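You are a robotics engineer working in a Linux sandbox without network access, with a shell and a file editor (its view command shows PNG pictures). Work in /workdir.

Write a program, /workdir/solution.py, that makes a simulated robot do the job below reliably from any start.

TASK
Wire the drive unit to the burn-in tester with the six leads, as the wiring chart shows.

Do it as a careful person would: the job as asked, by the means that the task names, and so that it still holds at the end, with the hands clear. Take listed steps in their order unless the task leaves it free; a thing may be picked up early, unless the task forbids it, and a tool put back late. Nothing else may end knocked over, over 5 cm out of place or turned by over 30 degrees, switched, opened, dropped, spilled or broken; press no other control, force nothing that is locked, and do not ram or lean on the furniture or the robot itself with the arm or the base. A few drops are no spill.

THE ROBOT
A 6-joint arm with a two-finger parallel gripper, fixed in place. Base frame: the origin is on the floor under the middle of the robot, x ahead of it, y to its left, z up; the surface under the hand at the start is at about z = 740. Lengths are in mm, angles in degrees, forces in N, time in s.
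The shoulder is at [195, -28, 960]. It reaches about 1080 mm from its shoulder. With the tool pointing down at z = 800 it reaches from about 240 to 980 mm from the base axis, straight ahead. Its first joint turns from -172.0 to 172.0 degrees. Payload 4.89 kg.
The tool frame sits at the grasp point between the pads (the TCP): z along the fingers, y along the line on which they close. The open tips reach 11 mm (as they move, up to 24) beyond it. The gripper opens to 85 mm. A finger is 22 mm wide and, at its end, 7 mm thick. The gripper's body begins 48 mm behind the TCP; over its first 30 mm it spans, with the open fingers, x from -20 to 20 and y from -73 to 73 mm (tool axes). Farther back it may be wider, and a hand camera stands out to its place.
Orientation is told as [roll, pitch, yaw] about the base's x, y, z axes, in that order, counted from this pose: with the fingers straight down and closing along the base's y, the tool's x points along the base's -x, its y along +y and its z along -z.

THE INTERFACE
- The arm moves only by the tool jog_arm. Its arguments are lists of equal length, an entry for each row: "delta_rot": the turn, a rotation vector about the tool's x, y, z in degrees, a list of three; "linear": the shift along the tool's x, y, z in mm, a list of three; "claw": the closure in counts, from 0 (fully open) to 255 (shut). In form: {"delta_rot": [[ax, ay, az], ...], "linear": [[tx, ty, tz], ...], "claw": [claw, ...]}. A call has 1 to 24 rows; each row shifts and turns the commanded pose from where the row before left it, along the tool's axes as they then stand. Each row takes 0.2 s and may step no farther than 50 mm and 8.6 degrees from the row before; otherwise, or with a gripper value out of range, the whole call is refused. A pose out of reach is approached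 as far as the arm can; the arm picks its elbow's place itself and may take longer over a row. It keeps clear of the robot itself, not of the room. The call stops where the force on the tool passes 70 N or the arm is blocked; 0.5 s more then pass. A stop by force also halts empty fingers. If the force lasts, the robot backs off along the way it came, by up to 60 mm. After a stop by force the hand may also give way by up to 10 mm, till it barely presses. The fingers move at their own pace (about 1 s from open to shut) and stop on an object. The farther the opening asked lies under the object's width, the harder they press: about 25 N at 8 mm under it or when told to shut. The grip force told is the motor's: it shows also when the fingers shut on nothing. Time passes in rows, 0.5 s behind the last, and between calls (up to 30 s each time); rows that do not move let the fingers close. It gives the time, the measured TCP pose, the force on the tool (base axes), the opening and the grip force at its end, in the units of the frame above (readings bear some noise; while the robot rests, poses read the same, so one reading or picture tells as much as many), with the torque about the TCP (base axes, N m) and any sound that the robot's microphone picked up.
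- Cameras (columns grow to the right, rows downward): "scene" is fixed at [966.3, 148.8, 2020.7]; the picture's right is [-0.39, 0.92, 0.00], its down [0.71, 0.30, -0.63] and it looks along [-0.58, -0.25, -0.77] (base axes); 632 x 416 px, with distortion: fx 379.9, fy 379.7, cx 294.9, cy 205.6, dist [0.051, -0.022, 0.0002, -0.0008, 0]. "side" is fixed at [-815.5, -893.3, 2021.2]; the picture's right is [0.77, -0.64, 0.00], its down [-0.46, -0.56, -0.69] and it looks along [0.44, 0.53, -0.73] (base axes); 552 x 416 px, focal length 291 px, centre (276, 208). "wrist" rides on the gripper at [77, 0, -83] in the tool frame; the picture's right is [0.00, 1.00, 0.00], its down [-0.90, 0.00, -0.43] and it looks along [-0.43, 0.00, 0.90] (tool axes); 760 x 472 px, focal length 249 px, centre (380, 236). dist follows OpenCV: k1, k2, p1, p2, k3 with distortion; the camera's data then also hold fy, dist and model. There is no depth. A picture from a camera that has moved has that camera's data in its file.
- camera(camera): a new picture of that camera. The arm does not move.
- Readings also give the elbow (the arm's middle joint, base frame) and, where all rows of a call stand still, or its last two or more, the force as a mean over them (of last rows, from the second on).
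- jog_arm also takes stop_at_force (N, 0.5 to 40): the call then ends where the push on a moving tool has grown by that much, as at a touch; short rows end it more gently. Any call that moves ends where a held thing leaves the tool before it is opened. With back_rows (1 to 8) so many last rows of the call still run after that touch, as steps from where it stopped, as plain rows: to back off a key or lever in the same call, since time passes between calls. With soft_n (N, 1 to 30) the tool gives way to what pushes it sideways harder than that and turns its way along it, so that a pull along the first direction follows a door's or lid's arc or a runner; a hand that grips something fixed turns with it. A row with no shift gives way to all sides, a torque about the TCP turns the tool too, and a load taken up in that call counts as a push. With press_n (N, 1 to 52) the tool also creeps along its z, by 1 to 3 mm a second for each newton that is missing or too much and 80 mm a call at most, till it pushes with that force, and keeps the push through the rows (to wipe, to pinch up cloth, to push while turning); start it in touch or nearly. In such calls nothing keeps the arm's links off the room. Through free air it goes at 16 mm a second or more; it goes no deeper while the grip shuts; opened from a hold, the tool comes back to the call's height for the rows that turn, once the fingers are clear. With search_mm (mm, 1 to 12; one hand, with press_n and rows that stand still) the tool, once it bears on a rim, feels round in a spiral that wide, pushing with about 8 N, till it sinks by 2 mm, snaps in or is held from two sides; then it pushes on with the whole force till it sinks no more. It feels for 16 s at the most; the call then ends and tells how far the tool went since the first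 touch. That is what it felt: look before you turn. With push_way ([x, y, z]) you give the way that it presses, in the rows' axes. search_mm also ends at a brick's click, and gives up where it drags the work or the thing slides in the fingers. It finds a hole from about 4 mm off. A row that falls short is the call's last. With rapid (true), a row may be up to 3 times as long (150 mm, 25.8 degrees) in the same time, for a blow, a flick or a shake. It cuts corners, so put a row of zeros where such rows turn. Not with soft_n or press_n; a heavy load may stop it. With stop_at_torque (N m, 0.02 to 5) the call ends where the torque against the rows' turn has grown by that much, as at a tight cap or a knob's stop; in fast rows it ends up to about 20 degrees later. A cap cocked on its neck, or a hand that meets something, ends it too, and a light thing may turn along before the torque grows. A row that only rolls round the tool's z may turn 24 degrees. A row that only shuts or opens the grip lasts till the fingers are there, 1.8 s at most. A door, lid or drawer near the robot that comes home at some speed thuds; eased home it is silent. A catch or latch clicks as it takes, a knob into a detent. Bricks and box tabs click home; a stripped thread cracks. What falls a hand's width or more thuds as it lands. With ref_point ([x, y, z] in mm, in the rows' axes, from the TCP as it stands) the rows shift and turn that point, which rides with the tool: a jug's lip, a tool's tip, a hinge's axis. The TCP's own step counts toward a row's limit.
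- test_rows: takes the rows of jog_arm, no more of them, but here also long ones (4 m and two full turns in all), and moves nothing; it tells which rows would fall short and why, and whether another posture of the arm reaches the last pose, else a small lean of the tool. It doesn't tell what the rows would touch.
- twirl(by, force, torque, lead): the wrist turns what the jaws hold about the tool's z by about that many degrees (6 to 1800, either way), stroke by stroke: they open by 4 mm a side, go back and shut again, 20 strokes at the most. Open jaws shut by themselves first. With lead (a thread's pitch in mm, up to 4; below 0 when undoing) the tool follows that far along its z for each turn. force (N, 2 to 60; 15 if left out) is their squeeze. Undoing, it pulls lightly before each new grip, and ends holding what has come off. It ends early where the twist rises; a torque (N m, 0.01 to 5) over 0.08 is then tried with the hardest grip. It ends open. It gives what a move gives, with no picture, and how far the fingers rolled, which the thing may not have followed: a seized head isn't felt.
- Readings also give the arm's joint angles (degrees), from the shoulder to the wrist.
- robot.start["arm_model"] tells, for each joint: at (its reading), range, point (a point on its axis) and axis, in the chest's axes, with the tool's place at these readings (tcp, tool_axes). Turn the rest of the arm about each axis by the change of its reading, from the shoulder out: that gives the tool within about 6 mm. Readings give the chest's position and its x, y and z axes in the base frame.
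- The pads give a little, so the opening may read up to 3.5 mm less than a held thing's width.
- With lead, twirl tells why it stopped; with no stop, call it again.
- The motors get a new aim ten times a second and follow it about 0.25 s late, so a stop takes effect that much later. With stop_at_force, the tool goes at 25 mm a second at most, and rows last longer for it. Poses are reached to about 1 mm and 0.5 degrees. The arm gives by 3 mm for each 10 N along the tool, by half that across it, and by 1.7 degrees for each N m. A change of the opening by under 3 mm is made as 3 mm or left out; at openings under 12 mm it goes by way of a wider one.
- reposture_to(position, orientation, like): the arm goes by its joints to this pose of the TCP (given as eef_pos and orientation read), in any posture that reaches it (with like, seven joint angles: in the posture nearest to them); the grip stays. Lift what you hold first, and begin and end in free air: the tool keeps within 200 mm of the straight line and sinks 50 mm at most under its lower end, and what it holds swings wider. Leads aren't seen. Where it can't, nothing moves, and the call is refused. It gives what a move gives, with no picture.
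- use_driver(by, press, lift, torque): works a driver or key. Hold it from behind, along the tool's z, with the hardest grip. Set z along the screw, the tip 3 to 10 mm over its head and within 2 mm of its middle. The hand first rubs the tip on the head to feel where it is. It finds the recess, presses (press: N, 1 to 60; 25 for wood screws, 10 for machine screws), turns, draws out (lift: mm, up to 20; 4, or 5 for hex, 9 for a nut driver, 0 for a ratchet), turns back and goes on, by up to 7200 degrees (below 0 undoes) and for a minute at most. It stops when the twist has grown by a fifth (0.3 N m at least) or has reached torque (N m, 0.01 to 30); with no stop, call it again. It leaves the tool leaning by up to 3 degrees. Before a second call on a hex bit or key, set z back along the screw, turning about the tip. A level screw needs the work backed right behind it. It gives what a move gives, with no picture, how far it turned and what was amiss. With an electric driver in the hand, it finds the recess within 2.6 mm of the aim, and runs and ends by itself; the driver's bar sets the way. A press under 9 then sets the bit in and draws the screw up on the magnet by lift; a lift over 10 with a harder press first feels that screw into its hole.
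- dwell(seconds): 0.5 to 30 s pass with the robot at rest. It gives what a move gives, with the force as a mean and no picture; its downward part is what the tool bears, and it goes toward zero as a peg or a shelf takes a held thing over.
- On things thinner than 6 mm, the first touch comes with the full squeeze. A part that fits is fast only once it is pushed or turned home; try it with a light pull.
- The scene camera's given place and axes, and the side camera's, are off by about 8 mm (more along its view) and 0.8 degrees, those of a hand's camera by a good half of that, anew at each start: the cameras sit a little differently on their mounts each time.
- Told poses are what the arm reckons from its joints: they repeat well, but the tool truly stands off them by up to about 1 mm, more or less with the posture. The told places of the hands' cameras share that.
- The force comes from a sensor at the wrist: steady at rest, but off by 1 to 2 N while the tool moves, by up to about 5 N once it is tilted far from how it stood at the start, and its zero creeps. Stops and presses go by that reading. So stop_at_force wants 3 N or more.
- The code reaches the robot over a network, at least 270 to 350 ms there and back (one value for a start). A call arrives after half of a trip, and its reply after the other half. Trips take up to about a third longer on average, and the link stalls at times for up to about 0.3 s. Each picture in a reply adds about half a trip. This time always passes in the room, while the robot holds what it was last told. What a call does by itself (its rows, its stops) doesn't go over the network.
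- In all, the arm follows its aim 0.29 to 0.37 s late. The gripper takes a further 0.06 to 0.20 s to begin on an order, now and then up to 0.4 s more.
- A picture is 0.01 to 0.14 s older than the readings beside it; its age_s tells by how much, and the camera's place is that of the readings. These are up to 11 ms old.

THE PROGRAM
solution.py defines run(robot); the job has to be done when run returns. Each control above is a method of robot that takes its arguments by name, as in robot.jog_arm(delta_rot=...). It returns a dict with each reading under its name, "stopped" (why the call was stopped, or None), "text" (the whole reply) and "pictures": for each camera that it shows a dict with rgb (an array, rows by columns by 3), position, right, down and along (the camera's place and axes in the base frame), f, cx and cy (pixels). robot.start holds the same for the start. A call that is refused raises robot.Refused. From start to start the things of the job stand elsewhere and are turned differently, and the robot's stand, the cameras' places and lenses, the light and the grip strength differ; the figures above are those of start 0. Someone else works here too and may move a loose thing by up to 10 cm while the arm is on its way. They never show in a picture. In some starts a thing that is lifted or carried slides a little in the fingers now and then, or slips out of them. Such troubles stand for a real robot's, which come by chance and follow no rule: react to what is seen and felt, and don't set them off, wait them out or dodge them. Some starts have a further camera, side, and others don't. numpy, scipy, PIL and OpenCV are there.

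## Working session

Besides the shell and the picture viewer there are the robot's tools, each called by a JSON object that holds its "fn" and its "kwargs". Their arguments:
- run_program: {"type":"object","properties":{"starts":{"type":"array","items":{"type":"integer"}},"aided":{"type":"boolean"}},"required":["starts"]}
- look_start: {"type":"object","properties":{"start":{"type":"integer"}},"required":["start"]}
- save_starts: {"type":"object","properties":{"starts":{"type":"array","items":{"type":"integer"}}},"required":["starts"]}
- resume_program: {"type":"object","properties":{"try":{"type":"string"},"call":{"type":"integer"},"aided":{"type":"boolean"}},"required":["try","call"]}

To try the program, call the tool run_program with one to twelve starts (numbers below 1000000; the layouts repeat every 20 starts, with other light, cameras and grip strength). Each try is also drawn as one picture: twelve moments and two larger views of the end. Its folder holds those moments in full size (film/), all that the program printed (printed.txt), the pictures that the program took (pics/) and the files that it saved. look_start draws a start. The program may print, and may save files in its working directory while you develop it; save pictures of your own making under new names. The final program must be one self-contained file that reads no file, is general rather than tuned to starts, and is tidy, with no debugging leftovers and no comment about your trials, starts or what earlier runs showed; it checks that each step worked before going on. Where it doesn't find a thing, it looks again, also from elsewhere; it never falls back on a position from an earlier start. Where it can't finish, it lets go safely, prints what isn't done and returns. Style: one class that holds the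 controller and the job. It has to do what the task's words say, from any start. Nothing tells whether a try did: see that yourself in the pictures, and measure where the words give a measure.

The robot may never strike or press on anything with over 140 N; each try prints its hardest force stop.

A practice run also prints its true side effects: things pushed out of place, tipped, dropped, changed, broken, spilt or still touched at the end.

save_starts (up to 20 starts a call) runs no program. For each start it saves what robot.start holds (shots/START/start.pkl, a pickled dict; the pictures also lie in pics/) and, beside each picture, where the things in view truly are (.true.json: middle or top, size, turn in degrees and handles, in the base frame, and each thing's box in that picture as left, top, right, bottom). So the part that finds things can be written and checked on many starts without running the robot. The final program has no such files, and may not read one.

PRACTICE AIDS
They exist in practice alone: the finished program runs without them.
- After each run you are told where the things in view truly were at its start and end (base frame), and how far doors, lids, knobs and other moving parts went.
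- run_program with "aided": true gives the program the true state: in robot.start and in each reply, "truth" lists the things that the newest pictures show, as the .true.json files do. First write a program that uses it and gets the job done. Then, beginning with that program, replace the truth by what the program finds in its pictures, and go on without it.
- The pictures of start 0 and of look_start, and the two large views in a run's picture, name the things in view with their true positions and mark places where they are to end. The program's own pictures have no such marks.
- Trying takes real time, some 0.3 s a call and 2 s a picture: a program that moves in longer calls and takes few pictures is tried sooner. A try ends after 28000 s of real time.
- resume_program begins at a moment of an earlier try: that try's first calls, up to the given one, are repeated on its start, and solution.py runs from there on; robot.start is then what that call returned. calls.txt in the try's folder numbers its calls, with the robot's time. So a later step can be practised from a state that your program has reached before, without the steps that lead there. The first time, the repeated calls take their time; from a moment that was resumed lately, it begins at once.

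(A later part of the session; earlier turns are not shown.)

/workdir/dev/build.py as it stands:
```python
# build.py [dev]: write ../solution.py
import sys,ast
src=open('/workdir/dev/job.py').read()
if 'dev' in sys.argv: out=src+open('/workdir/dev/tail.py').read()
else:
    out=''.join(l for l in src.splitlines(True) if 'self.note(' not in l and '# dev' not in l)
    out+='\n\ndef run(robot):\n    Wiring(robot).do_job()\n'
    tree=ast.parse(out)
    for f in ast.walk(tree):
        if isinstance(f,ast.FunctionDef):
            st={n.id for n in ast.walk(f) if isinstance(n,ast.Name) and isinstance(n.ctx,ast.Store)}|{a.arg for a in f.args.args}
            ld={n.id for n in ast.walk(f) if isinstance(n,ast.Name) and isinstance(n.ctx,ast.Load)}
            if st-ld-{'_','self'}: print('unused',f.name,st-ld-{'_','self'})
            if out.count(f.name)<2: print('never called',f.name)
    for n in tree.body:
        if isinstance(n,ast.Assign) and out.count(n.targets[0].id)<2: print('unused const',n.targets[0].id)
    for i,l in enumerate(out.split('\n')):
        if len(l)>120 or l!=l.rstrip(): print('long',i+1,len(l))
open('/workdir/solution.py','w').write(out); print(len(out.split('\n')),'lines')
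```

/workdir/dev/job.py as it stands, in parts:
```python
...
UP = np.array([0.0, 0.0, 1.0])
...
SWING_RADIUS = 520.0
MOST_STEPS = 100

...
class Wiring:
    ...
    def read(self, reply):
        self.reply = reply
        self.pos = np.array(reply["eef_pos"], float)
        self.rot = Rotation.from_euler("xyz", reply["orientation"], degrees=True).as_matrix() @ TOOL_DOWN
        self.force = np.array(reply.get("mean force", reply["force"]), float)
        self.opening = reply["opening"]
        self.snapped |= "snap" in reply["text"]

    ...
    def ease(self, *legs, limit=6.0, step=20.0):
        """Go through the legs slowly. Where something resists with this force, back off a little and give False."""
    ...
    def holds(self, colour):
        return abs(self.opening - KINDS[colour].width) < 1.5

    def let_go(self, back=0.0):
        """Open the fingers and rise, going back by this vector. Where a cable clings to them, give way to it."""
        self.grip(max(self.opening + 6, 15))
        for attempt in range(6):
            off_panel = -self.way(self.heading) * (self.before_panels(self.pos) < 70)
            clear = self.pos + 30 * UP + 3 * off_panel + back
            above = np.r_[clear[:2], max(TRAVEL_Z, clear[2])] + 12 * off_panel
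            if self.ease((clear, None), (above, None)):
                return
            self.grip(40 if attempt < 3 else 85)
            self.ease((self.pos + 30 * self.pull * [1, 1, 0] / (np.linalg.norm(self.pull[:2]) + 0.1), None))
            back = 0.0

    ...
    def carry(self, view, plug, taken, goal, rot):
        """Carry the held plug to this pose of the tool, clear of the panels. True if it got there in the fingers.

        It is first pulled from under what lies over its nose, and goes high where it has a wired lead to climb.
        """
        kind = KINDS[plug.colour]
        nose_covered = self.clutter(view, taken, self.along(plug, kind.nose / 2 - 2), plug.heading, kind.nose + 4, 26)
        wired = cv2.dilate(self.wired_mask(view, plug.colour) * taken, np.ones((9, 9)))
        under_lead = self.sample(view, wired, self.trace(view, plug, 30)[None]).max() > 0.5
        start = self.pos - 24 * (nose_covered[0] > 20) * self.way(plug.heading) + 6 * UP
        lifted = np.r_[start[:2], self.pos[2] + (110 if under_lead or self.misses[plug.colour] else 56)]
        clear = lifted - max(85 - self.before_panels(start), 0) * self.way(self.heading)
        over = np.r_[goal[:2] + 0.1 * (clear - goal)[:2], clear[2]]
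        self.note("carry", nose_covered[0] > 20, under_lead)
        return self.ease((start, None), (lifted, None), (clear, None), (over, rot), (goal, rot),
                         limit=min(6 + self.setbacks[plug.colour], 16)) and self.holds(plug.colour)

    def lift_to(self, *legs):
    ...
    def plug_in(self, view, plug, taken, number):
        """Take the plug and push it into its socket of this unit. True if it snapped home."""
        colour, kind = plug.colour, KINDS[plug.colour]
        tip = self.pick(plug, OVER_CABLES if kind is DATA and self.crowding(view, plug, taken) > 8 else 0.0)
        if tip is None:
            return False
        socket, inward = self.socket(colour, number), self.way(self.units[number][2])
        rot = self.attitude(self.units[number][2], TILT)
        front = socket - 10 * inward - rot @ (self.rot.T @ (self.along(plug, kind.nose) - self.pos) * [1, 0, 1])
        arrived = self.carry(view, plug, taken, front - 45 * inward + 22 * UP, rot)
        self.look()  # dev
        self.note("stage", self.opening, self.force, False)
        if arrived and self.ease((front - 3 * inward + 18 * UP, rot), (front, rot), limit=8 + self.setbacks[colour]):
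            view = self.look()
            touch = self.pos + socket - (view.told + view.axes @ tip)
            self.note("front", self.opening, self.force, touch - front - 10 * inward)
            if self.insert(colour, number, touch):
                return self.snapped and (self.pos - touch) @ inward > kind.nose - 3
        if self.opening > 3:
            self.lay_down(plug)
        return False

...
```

View /workdir/pics/seq.png

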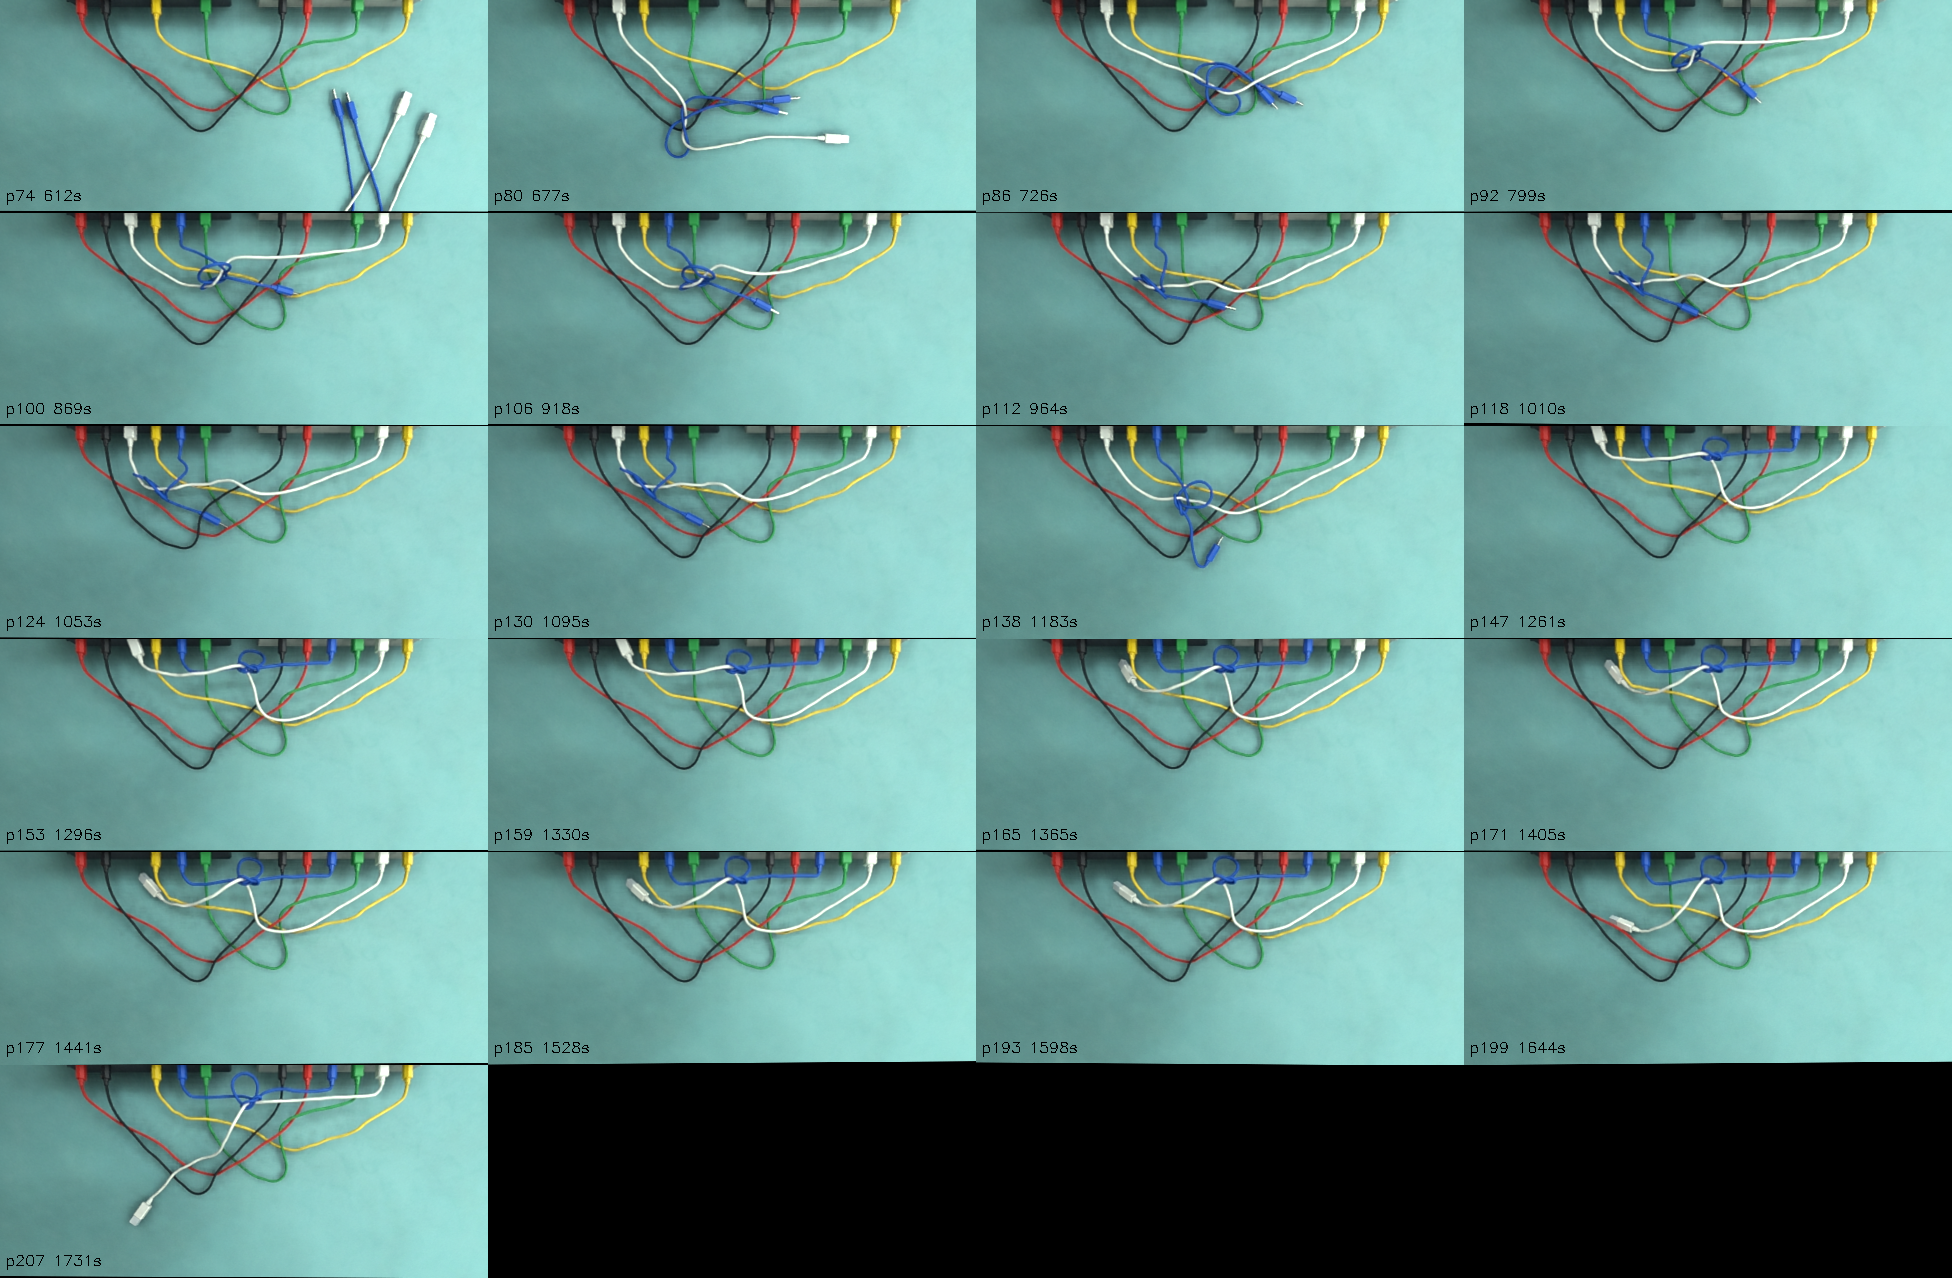

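```bash
cd /workdir/dev; python3 - <<'E'
s=open('job.py').read()
old="""        if arrived and self.ease((front - 3 * inward + 18 * UP, rot), (front, rot), limit=8 + self.setbacks[colour]):
"""
new="""        if arrived and self.ease((front - 3 * inward + 18 * UP, rot), (front, rot), limit=self.pull_limit(colour) + 2):
"""
assert old in s; s=s.replace(old,new)
old="""        return self.ease((start, None), (lifted, None), (clear, None), (over, rot), (goal, rot),
                         limit=min(6 + self.setbacks[plug.colour], 16)) and self.holds(plug.colour)
"""
new="""        return self.ease((start, None), (lifted, None), (clear, None), (over, rot), (goal, rot),
                         limit=self.pull_limit(plug.colour)) and self.holds(plug.colour)
"""
assert old in s; s=s.replace(old,new)
old="""    def let_go(self, back=0.0):
"""
new="""    def pull_limit(self, colour):
        \"\"\"How hard a lead may be pulled by its plug: gently at first, and more firmly after setbacks.\"\"\"
        return min(6 + self.setbacks[colour], 16)

    def let_go(self, back=0.0):
"""
s=s.replace(old,new)
s=s.replace("MOST_STEPS = 100","MOST_STEPS = 150")
open('job.py','w').write(s)
E
python3 build.py; cp job.py job_037.py; cp ../solution.py final_037.py; python3 -m pyflakes ../solution.py 2>&1 | head; grep -n "note\|# dev\|open(\|pickle" ../solution.py; tail -32 ../solution.py
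```

```text
never called __init__
1147 lines
python3.13: No module named pyflakes
1088:        """Push home the plugs that stand out of this unit, and note which then sit home. True if any was pushed."""
                if self.inspect(1):
                    self.inspect(0)
            if len(self.seated) == 12:
                return

    def finish(self):
        """Let go of whatever is held, take the hand clear and tell what is left undone."""
        if not self.plan:
            print("Nothing is wired: the bench, the units or the wiring chart could not be made out.")
            return
        if self.claw == 255:
            self.move((np.r_[self.pos[:2], BENCH_Z + FINGER_END], None), step=5, stop_at_force=4)
        if self.claw == 255 or self.pos[2] < TRAVEL_Z - 20:
            self.let_go()
        self.move((self.panel_point(self.middle, 0, 270, 150), self.attitude(self.heading)))
        for colour in self.plan:
            for number in self.open_sockets(colour):
                print(f"Not done: the {colour} lead is not home in the {('left', 'right')[number]} unit.")
        if len(self.seated) == 12:
            print("All six leads are wired as the chart shows.")

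    def do_job(self):
        try:
            if self.face_bench() and self.survey() and self.read_chart():
                self.wire()
        except Exception as error:
            print(f"The job was broken off: {error!r}")
        self.finish()


def run(robot):
    Wiring(robot).do_job()
```

{"fn": "run_program", "kwargs": {"starts": [400,401,402,403,404,405,406,407,408,409]}}

```text
start 400: the program ran to its end; ended at 890 s after 408 calls; force stops 0; side effects: none; picture: runs/037_start400/film.png
truly, at the start (base frame, mm): red test lead middle [351.0, -459.0, 742.0]; red test plug middle [469.0, -533.0, 746.0], turned -131.0 degrees; red test plug middle [440.0, -566.0, 746.0], turned -131.0 degrees; black test lead middle [634.0, -235.0, 742.0]; black test plug middle [691.0, -362.0, 746.0], turned -165.0 degrees; black test plug middle [649.0, -373.0, 746.0], turned -165.0 degrees; white test lead middle [165.0, -614.0, 742.0]; white test plug middle [293.0, -667.0, 745.0], turned -121.0 degrees; white test plug middle [270.0, -704.0, 745.0], turned -121.0 degrees; yellow test lead middle [522.0, -341.0, 742.0]; yellow test plug middle [614.0, -446.0, 746.0], turned -148.0 degrees; yellow test plug middle [576.0, -470.0, 746.0], turned -148.0 degrees; blue test lead middle [273.0, -618.0, 742.0]; blue test plug middle [406.0, -656.0, 746.0], turned -110.0 degrees; blue test plug middle [391.0, -697.0, 746.0], turned -110.0 degrees; green test lead middle [427.0, -460.0, 742.0]
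truly, at the end (base frame, mm): red test lead middle [522.0, -498.0, 763.0]; red test plug middle [713.0, -452.0, 780.0], turned -134.0 degrees; red test plug middle [483.0, -682.0, 780.0], turned -135.0 degrees; black test lead middle [512.0, -484.0, 763.0]; black test plug middle [688.0, -477.0, 780.0], turned -135.0 degrees; black test plug middle [508.0, -657.0, 780.0], turned -135.0 degrees; white test lead middle [472.0, -568.0, 772.0]; white test plug middle [662.0, -502.0, 780.0], turned -135.0 degrees; white test plug middle [406.0, -758.0, 780.0], turned -135.0 degrees; yellow test lead middle [446.0, -592.0, 767.0]; yellow test plug middle [637.0, -528.0, 780.0], turned -135.0 degrees; yellow test plug middle [381.0, -784.0, 780.0], turned -135.0 degrees; blue test lead middle [450.0, -540.0, 759.0]; blue test plug middle [612.0, -554.0, 780.0], turned -135.0 degrees; blue test plug middle [457.0, -708.0, 780.0], turned -135.0 degrees; green test lead middle [463.0, -560.0, 762.0]
All six leads are wired as the chart shows.

start 401: the program ran to its end; ended at 910 s after 400 calls; force stops 0; side effects: none; picture: runs/037_start401/film.png
truly, at the start (base frame, mm): red test lead middle [432.0, -470.0, 742.0]; red test plug middle [559.0, -529.0, 746.0], turned -124.0 degrees; red test plug middle [534.0, -566.0, 746.0], turned -124.0 degrees; black test lead middle [714.0, -221.0, 742.0]; black test plug middle [763.0, -352.0, 746.0], turned -169.0 degrees; black test plug middle [719.0, -360.0, 746.0], turned -169.0 degrees; white test lead middle [225.0, -753.0, 742.0]; white test plug middle [363.0, -752.0, 745.0], turned -99.0 degrees; white test plug middle [356.0, -796.0, 745.0], turned -99.0 degrees; yellow test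 lead middle [550.0, -334.0, 742.0]; yellow test plug middle [678.0, -388.0, 746.0], turned -122.0 degrees; yellow test plug middle [655.0, -425.0, 746.0], turned -122.0 degrees; blue test lead middle [326.0, -556.0, 742.0]; blue test plug middle [453.0, -614.0, 746.0], turned -124.0 degrees; blue test plug middle [428.0, -651.0, 746.0], turned -124.0 degrees; green test lead middle [489.0, -400.0, 742.0]
truly, at the end (base frame, mm): red test lead middle [556.0, -466.0, 761.0]; red test plug middle [749.0, -417.0, 780.0], turned -135.0 degrees; red test plug middle [518.0, -647.0, 780.0], turned -135.0 degrees; black test lead middle [548.0, -448.0, 762.0]; black test plug middle [723.0, -442.0, 780.0], turned -135.0 degrees; black test plug middle [544.0, -622.0, 780.0], turned -135.0 degrees; white test lead middle [515.0, -541.0, 774.0]; white test plug middle [697.0, -467.0, 780.0], turned -135.0 degrees; white test plug middle [441.0, -723.0, 780.0], turned -135.0 degrees; yellow test lead middle [482.0, -558.0, 764.0]; yellow test plug middle [672.0, -493.0, 780.0], turned -134.0 degrees; yellow test plug middle [416.0, -749.0, 780.0], turned -136.0 degrees; blue test lead middle [485.0, -505.0, 757.0]; blue test plug middle [647.0, -518.0, 780.0], turned -135.0 degrees; blue test plug middle [493.0, -673.0, 780.0], turned -135.0 degrees; green test lead middle [479.0, -535.0, 758.0]
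All six leads are wired as the chart shows.

start 402: the program ran to its end; ended at 878 s after 384 calls; force stops 0; side effects: none; picture: runs/037_start402/film.png
truly, at the start (base frame, mm): red test lead middle [308.0, -341.0, 743.0]; red test plug middle [375.0, -463.0, 746.0], turned -159.0 degrees; red test plug middle [334.0, -479.0, 746.0], turned -160.0 degrees; black test lead middle [458.0, -273.0, 742.0]; white test lead middle [155.0, -591.0, 742.0]; white test plug middle [250.0, -692.0, 745.0], turned -146.0 degrees; white test plug middle [213.0, -717.0, 745.0], turned -146.0 degrees; yellow test lead middle [359.0, -302.0, 745.0]; yellow test plug middle [497.0, -341.0, 746.0], turned -115.0 degrees; yellow test plug middle [469.0, -385.0, 746.0], turned -122.0 degrees; blue test lead middle [239.0, -508.0, 742.0]; blue test plug middle [342.0, -603.0, 746.0], turned -142.0 degrees; blue test plug middle [307.0, -630.0, 746.0], turned -142.0 degrees; green test lead middle [406.0, -362.0, 743.0]; green test plug middle [494.0, -461.0, 745.0], turned -152.0 degrees; green test plug middle [461.0, -495.0, 745.0], turned -150.0 degrees
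truly, at the end (base frame, mm): red test lead middle [452.0, -433.0, 760.0]; red test plug middle [643.0, -381.0, 780.0], turned -135.0 degrees; red test plug middle [412.0, -612.0, 780.0], turned -135.0 degrees; black test lead middle [436.0, -459.0, 766.0]; black test plug middle [617.0, -407.0, 780.0], turned -135.0 degrees; black test plug middle [438.0, -586.0, 780.0], turned -135.0 degrees; white test lead middle [400.0, -496.0, 773.0]; white test plug middle [591.0, -431.0, 780.0], turned -135.0 degrees; white test plug middle [335.0, -687.0, 780.0], turned -135.0 degrees; yellow test lead middle [382.0, -521.0, 769.0]; yellow test plug middle [566.0, -458.0, 780.0], turned 45.0 degrees; yellow test plug middle [311.0, -713.0, 780.0], turned -136.0 degrees; blue test lead middle [374.0, -508.0, 765.0]; blue test plug middle [541.0, -483.0, 780.0], turned -135.0 degrees; blue test plug middle [387.0, -637.0, 780.0], turned -135.0 degrees; green test lead middle [393.0, -486.0, 759.0]
All six leads are wired as the chart shows.

start 403: the program ran to its end; ended at 1104 s after 501 calls; force stops 0; side effects: none; picture: runs/037_start403/film.png
truly, at the start (base frame, mm): red test lead middle [323.0, -399.0, 743.0]; red test plug middle [464.0, -439.0, 746.0], turned -111.0 degrees; red test plug middle [434.0, -468.0, 746.0], turned -113.0 degrees; black test lead middle [699.0, -236.0, 742.0]; black test plug middle [836.0, -264.0, 746.0], turned -111.0 degrees; black test plug middle [820.0, -305.0, 746.0], turned -111.0 degrees; white test lead middle [231.0, -522.0, 742.0]; white test plug middle [313.0, -634.0, 745.0], turned -153.0 degrees; white test plug middle [274.0, -654.0, 745.0], turned -153.0 degrees; yellow test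 lead middle [564.0, -250.0, 742.0]; yellow test plug middle [689.0, -311.0, 746.0], turned -125.0 degrees; yellow test plug middle [664.0, -347.0, 746.0], turned -125.0 degrees; blue test lead middle [265.0, -427.0, 743.0]; blue test plug middle [382.0, -503.0, 746.0], turned -130.0 degrees; blue test plug middle [353.0, -537.0, 746.0], turned -131.0 degrees; green test lead middle [434.0, -367.0, 742.0]
truly, at the end (base frame, mm): red test lead middle [555.0, -402.0, 759.0]; red test plug middle [749.0, -346.0, 780.0], turned -135.0 degrees; red test plug middle [518.0, -576.0, 780.0], turned -135.0 degrees; black test lead middle [549.0, -376.0, 761.0]; black test plug middle [723.0, -371.0, 780.0], turned -135.0 degrees; black test plug middle [544.0, -551.0, 780.0], turned -135.0 degrees; white test lead middle [504.0, -461.0, 774.0]; white test plug middle [697.0, -396.0, 780.0], turned -135.0 degrees; white test plug middle [441.0, -652.0, 780.0], turned -135.0 degrees; yellow test lead middle [481.0, -486.0, 767.0]; yellow test plug middle [672.0, -422.0, 780.0], turned -135.0 degrees; yellow test plug middle [417.0, -678.0, 780.0], turned -135.0 degrees; blue test lead middle [485.0, -475.0, 765.0]; blue test plug middle [647.0, -448.0, 780.0], turned -135.0 degrees; blue test plug middle [493.0, -602.0, 780.0], turned -135.0 degrees; green test lead middle [456.0, -472.0, 755.0]
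All six leads are wired as the chart shows.

start 404: the program ran to its end; ended at 766 s after 345 calls; force stops 0; side effects: none; picture: runs/037_start404/film.png
truly, at the start (base frame, mm): red test lead middle [343.0, -400.0, 742.0]; red test plug middle [441.0, -499.0, 746.0], turned -144.0 degrees; red test plug middle [405.0, -525.0, 746.0], turned -144.0 degrees; black test lead middle [610.0, -240.0, 742.0]; black test plug middle [669.0, -366.0, 746.0], turned -164.0 degrees; black test plug middle [627.0, -378.0, 746.0], turned -164.0 degrees; white test lead middle [169.0, -704.0, 742.0]; white test plug middle [295.0, -762.0, 745.0], turned -124.0 degrees; white test plug middle [270.0, -799.0, 745.0], turned -124.0 degrees; yellow test lead middle [528.0, -324.0, 742.0]; yellow test plug middle [604.0, -442.0, 746.0], turned -156.0 degrees; yellow test plug middle [563.0, -459.0, 746.0], turned -156.0 degrees; blue test lead middle [249.0, -584.0, 742.0]; blue test plug middle [371.0, -652.0, 746.0], turned -128.0 degrees; blue test plug middle [344.0, -687.0, 746.0], turned -128.0 degrees; green test lead middle [447.0, -426.0, 742.0]
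truly, at the end (base frame, mm): red test lead middle [525.0, -496.0, 763.0]; red test plug middle [713.0, -452.0, 780.0], turned -135.0 degrees; red test plug middle [483.0, -682.0, 780.0], turned -135.0 degrees; black test lead middle [513.0, -484.0, 758.0]; black test plug middle [688.0, -477.0, 780.0], turned -135.0 degrees; black test plug middle [508.0, -657.0, 780.0], turned -135.0 degrees; white test lead middle [472.0, -567.0, 770.0]; white test plug middle [662.0, -502.0, 780.0], turned -135.0 degrees; white test plug middle [406.0, -758.0, 780.0], turned -135.0 degrees; yellow test lead middle [445.0, -592.0, 764.0]; yellow test plug middle [637.0, -528.0, 780.0], turned -135.0 degrees; yellow test plug middle [381.0, -784.0, 780.0], turned -135.0 degrees; blue test lead middle [448.0, -540.0, 760.0]; blue test plug middle [611.0, -554.0, 780.0], turned -135.0 degrees; blue test plug middle [457.0, -708.0, 780.0], turned -135.0 degrees; green test lead middle [423.0, -567.0, 756.0]
All six leads are wired as the chart shows.

start 405: the program ran to its end; ended at 1135 s after 517 calls; force stops 0; side effects: none; picture: runs/037_start405/film.png
truly, at the start (base frame, mm): red test lead middle [231.0, -450.0, 742.0]; red test plug middle [361.0, -502.0, 746.0], turned -121.0 degrees; red test plug middle [338.0, -540.0, 746.0], turned -121.0 degrees; black test lead middle [547.0, -218.0, 742.0]; black test plug middle [680.0, -268.0, 746.0], turned -121.0 degrees; black test plug middle [655.0, -302.0, 746.0], turned -119.0 degrees; white test lead middle [156.0, -480.0, 742.0]; white test plug middle [266.0, -563.0, 745.0], turned -136.0 degrees; white test plug middle [235.0, -594.0, 745.0], turned -136.0 degrees; yellow test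 lead middle [500.0, -230.0, 744.0]; yellow test plug middle [600.0, -324.0, 746.0], turned -138.0 degrees; yellow test plug middle [580.0, -345.0, 746.0], turned -139.0 degrees; blue test lead middle [223.0, -551.0, 743.0]; blue test plug middle [337.0, -629.0, 746.0], turned -137.0 degrees; blue test plug middle [305.0, -659.0, 746.0], turned -137.0 degrees; green test lead middle [318.0, -389.0, 742.0]
truly, at the end (base frame, mm): red test lead middle [456.0, -423.0, 761.0]; red test plug middle [643.0, -381.0, 780.0], turned -134.0 degrees; red test plug middle [412.0, -612.0, 780.0], turned -135.0 degrees; black test lead middle [430.0, -446.0, 758.0]; black test plug middle [617.0, -407.0, 780.0], turned -134.0 degrees; black test plug middle [438.0, -586.0, 780.0], turned -135.0 degrees; white test lead middle [404.0, -502.0, 769.0]; white test plug middle [591.0, -431.0, 780.0], turned -135.0 degrees; white test plug middle [335.0, -687.0, 780.0], turned -135.0 degrees; yellow test lead middle [373.0, -519.0, 767.0]; yellow test plug middle [566.0, -457.0, 780.0], turned -135.0 degrees; yellow test plug middle [310.0, -713.0, 780.0], turned -135.0 degrees; blue test lead middle [369.0, -478.0, 758.0]; blue test plug middle [541.0, -483.0, 780.0], turned -135.0 degrees; blue test plug middle [387.0, -637.0, 780.0], turned -135.0 degrees; green test lead middle [369.0, -491.0, 757.0]
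All six leads are wired as the chart shows.

start 406: the program ran to its end; ended at 891 s after 398 calls; force stops 0; side effects: none; picture: runs/037_start406/film.png
truly, at the start (base frame, mm): red test lead middle [474.0, -384.0, 742.0]; red test plug middle [546.0, -500.0, 746.0], turned -152.0 degrees; red test plug middle [506.0, -523.0, 746.0], turned -160.0 degrees; black test lead middle [678.0, -194.0, 742.0]; black test plug middle [759.0, -307.0, 746.0], turned -154.0 degrees; black test plug middle [719.0, -327.0, 746.0], turned -154.0 degrees; white test lead middle [256.0, -544.0, 742.0]; white test plug middle [372.0, -621.0, 745.0], turned -133.0 degrees; white test plug middle [341.0, -653.0, 745.0], turned -133.0 degrees; yellow test lead middle [638.0, -300.0, 742.0]; yellow test plug middle [750.0, -384.0, 746.0], turned -136.0 degrees; yellow test plug middle [719.0, -414.0, 746.0], turned -136.0 degrees; blue test lead middle [361.0, -499.0, 742.0]; blue test plug middle [462.0, -595.0, 746.0], turned -142.0 degrees; blue test plug middle [427.0, -622.0, 746.0], turned -143.0 degrees; green test lead middle [564.0, -361.0, 742.0]
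truly, at the end (base frame, mm): red test lead middle [627.0, -466.0, 759.0]; red test plug middle [819.0, -417.0, 780.0], turned -135.0 degrees; red test plug middle [589.0, -647.0, 780.0], turned -135.0 degrees; black test lead middle [619.0, -448.0, 760.0]; black test plug middle [794.0, -442.0, 780.0], turned -135.0 degrees; black test plug middle [614.0, -622.0, 780.0], turned -135.0 degrees; white test lead middle [577.0, -532.0, 772.0]; white test plug middle [768.0, -467.0, 780.0], turned -135.0 degrees; white test plug middle [512.0, -723.0, 780.0], turned -135.0 degrees; yellow test lead middle [549.0, -556.0, 765.0]; yellow test plug middle [743.0, -493.0, 780.0], turned -135.0 degrees; yellow test plug middle [487.0, -749.0, 780.0], turned -135.0 degrees; blue test lead middle [552.0, -506.0, 760.0]; blue test plug middle [718.0, -518.0, 780.0], turned -135.0 degrees; blue test plug middle [564.0, -672.0, 780.0], turned -135.0 degrees; green test lead middle [548.0, -537.0, 758.0]
All six leads are wired as the chart shows.

start 407: the program ran to its end; ended at 729 s after 336 calls; force stops 0; side effects: none; picture: runs/037_start407/film.png
truly, at the start (base frame, mm): red test lead middle [327.0, -388.0, 745.0]; red test plug middle [462.0, -416.0, 746.0], turned -112.0 degrees; red test plug middle [448.0, -458.0, 746.0], turned -114.0 degrees; black test lead middle [604.0, -131.0, 742.0]; black test plug middle [706.0, -226.0, 746.0], turned -142.0 degrees; black test plug middle [671.0, -253.0, 746.0], turned -142.0 degrees; white test lead middle [143.0, -550.0, 742.0]; white test plug middle [279.0, -574.0, 745.0], turned -109.0 degrees; white test plug middle [265.0, -615.0, 745.0], turned -109.0 degrees; yellow test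 lead middle [477.0, -229.0, 742.0]; yellow test plug middle [605.0, -283.0, 746.0], turned -122.0 degrees; yellow test plug middle [582.0, -321.0, 746.0], turned -122.0 degrees; blue test lead middle [289.0, -427.0, 742.0]; blue test plug middle [375.0, -548.0, 746.0], turned -153.0 degrees; blue test plug middle [328.0, -552.0, 746.0], turned -149.0 degrees; green test lead middle [443.0, -344.0, 742.0]
truly, at the end (base frame, mm): red test lead middle [519.0, -365.0, 760.0]; red test plug middle [713.0, -311.0, 780.0], turned -134.0 degrees; red test plug middle [483.0, -541.0, 780.0], turned -135.0 degrees; black test lead middle [512.0, -342.0, 761.0]; black test plug middle [688.0, -336.0, 780.0], turned -135.0 degrees; black test plug middle [508.0, -515.0, 780.0], turned -135.0 degrees; white test lead middle [471.0, -426.0, 771.0]; white test plug middle [662.0, -361.0, 780.0], turned -135.0 degrees; white test plug middle [406.0, -617.0, 780.0], turned -135.0 degrees; yellow test lead middle [444.0, -451.0, 768.0]; yellow test plug middle [637.0, -387.0, 780.0], turned -135.0 degrees; yellow test plug middle [381.0, -643.0, 780.0], turned -135.0 degrees; blue test lead middle [449.0, -398.0, 758.0]; blue test plug middle [612.0, -412.0, 780.0], turned -135.0 degrees; blue test plug middle [457.0, -566.0, 780.0], turned -135.0 degrees; green test lead middle [440.0, -427.0, 757.0]
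All six leads are wired as the chart shows.

start 408: the program ran to its end; ended at 1453 s after 640 calls; force stops 0; side effects: none; picture: runs/037_start408/film.png
truly, at the start (base frame, mm): red test lead middle [442.0, -392.0, 743.0]; red test plug middle [523.0, -501.0, 746.0], turned -148.0 degrees; red test plug middle [491.0, -525.0, 746.0], turned -152.0 degrees; black test lead middle [775.0, -247.0, 742.0]; black test plug middle [904.0, -299.0, 746.0], turned -121.0 degrees; black test plug middle [881.0, -337.0, 746.0], turned -121.0 degrees; white test lead middle [286.0, -558.0, 742.0]; white test plug middle [401.0, -635.0, 745.0], turned -133.0 degrees; white test plug middle [371.0, -667.0, 745.0], turned -133.0 degrees; yellow test lead middle [535.0, -344.0, 743.0]; yellow test plug middle [671.0, -388.0, 746.0], turned -115.0 degrees; yellow test plug middle [645.0, -424.0, 746.0], turned -118.0 degrees; blue test lead middle [350.0, -378.0, 742.0]; blue test plug middle [416.0, -501.0, 746.0], turned -160.0 degrees; blue test plug middle [375.0, -516.0, 746.0], turned -160.0 degrees; green test lead middle [490.0, -374.0, 743.0]
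truly, at the end (base frame, mm): red test lead middle [606.0, -428.0, 767.0]; red test plug middle [554.0, -612.0, 780.0], turned 44.0 degrees; red test plug middle [784.0, -381.0, 780.0], turned 45.0 degrees; black test lead middle [584.0, -418.0, 760.0]; black test plug middle [759.0, -407.0, 780.0], turned -135.0 degrees; black test plug middle [579.0, -586.0, 780.0], turned -135.0 degrees; white test lead middle [542.0, -496.0, 771.0]; white test plug middle [733.0, -431.0, 780.0], turned -135.0 degrees; white test plug middle [476.0, -687.0, 780.0], turned -135.0 degrees; yellow test lead middle [516.0, -519.0, 761.0]; yellow test plug middle [707.0, -457.0, 780.0], turned -135.0 degrees; yellow test plug middle [451.0, -713.0, 780.0], turned -136.0 degrees; blue test lead middle [517.0, -470.0, 761.0]; blue test plug middle [682.0, -483.0, 780.0], turned -135.0 degrees; blue test plug middle [528.0, -637.0, 780.0], turned -135.0 degrees; green test lead middle [516.0, -487.0, 759.0]
All six leads are wired as the chart shows.

start 409: the program ran to its end; ended at 1504 s after 668 calls; force stops 0; side effects: none; picture: runs/037_start409/film.png
truly, at the start (base frame, mm): red test lead middle [315.0, -382.0, 742.0]; red test plug middle [421.0, -473.0, 746.0], turned -140.0 degrees; red test plug middle [387.0, -502.0, 746.0], turned -140.0 degrees; black test lead middle [580.0, -266.0, 742.0]; white test lead middle [157.0, -528.0, 744.0]; white test plug middle [226.0, -656.0, 745.0], turned -157.0 degrees; white test plug middle [174.0, -659.0, 745.0], turned -156.0 degrees; yellow test lead middle [445.0, -339.0, 744.0]; yellow test plug middle [561.0, -413.0, 746.0], turned -133.0 degrees; yellow test plug middle [530.0, -452.0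, 746.0], turned -139.0 degrees; blue test lead middle [178.0, -513.0, 744.0]; blue test plug middle [311.0, -569.0, 746.0], turned -117.0 degrees; blue test plug middle [284.0, -594.0, 746.0], turned -119.0 degrees; green test lead middle [474.0, -384.0, 744.0]; green test plug middle [517.0, -514.0, 745.0], turned -174.0 degrees; green test plug middle [473.0, -524.0, 745.0], turned -167.0 degrees
truly, at the end (base frame, mm): red test lead middle [486.0, -466.0, 759.0]; red test plug middle [678.0, -417.0, 780.0], turned -135.0 degrees; red test plug middle [447.0, -647.0, 780.0], turned -135.0 degrees; black test lead middle [478.0, -448.0, 758.0]; black test plug middle [653.0, -442.0, 780.0], turned -135.0 degrees; black test plug middle [473.0, -622.0, 780.0], turned -135.0 degrees; white test lead middle [446.0, -553.0, 773.0]; white test plug middle [626.0, -467.0, 780.0], turned -134.0 degrees; white test plug middle [370.0, -722.0, 780.0], turned -137.0 degrees; yellow test lead middle [416.0, -569.0, 775.0]; yellow test plug middle [346.0, -749.0, 780.0], turned -135.0 degrees; yellow test plug middle [602.0, -493.0, 780.0], turned -135.0 degrees; blue test lead middle [459.0, -563.0, 781.0]; blue test plug middle [575.0, -519.0, 780.0], turned -133.0 degrees; blue test plug middle [422.0, -672.0, 780.0], turned -136.0 degrees; green test lead middle [416.0, -527.0, 757.0]
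All six leads are wired as the chart shows.
```

```bash
cd /workdir/dev; ls ../runs/037_start400 ../runs/037_start400/film; ls ../runs/037_start400/pics | tail -5; cat > ends2.py <<'E'
import sys,glob,cv2,numpy as np
rows=[]
for r in sys.argv[1:]:
    f=sorted(glob.glob(f'/workdir/runs/{r}/pics/*wrist.png'),key=lambda s:int(s.split('/')[-1].split('_')[0]))[-2:]
    ims=[cv2.imread(x) for x in f]
    im=np.hstack([cv2.resize(i[95:255,215:545],None,fx=1.45,fy=1.45,interpolation=cv2.INTER_CUBIC) for i in ims])
    cv2.putText(im,r[-8:],(4,16),0,.6,(0,255,255),2); rows.append(im)
while len(rows)%2: rows.append(np.zeros_like(rows[0]))
cv2.imwrite('/workdir/pics/t2.png',np.vstack([np.hstack(rows[i:i+2]) for i in range(0,len(rows),2)]))
E
python3 ends2.py 037_start40{0,1,2,3,4,5,6,7,8,9}
```

```text
../runs/037_start400:
calls.txt
film
film.png
pics
printed.txt
solution.py

../runs/037_start400/film:
00_0s.png
01_37s.png
02_62s.png
03_104s.png
04_134s.png
05_209s.png
06_260s.png
07_366s.png
08_454s.png
09_647s.png
10_759s.png
11_890s.png
449_wrist.png
456_wrist.json
456_wrist.png
458_wrist.json
458_wrist.png
```

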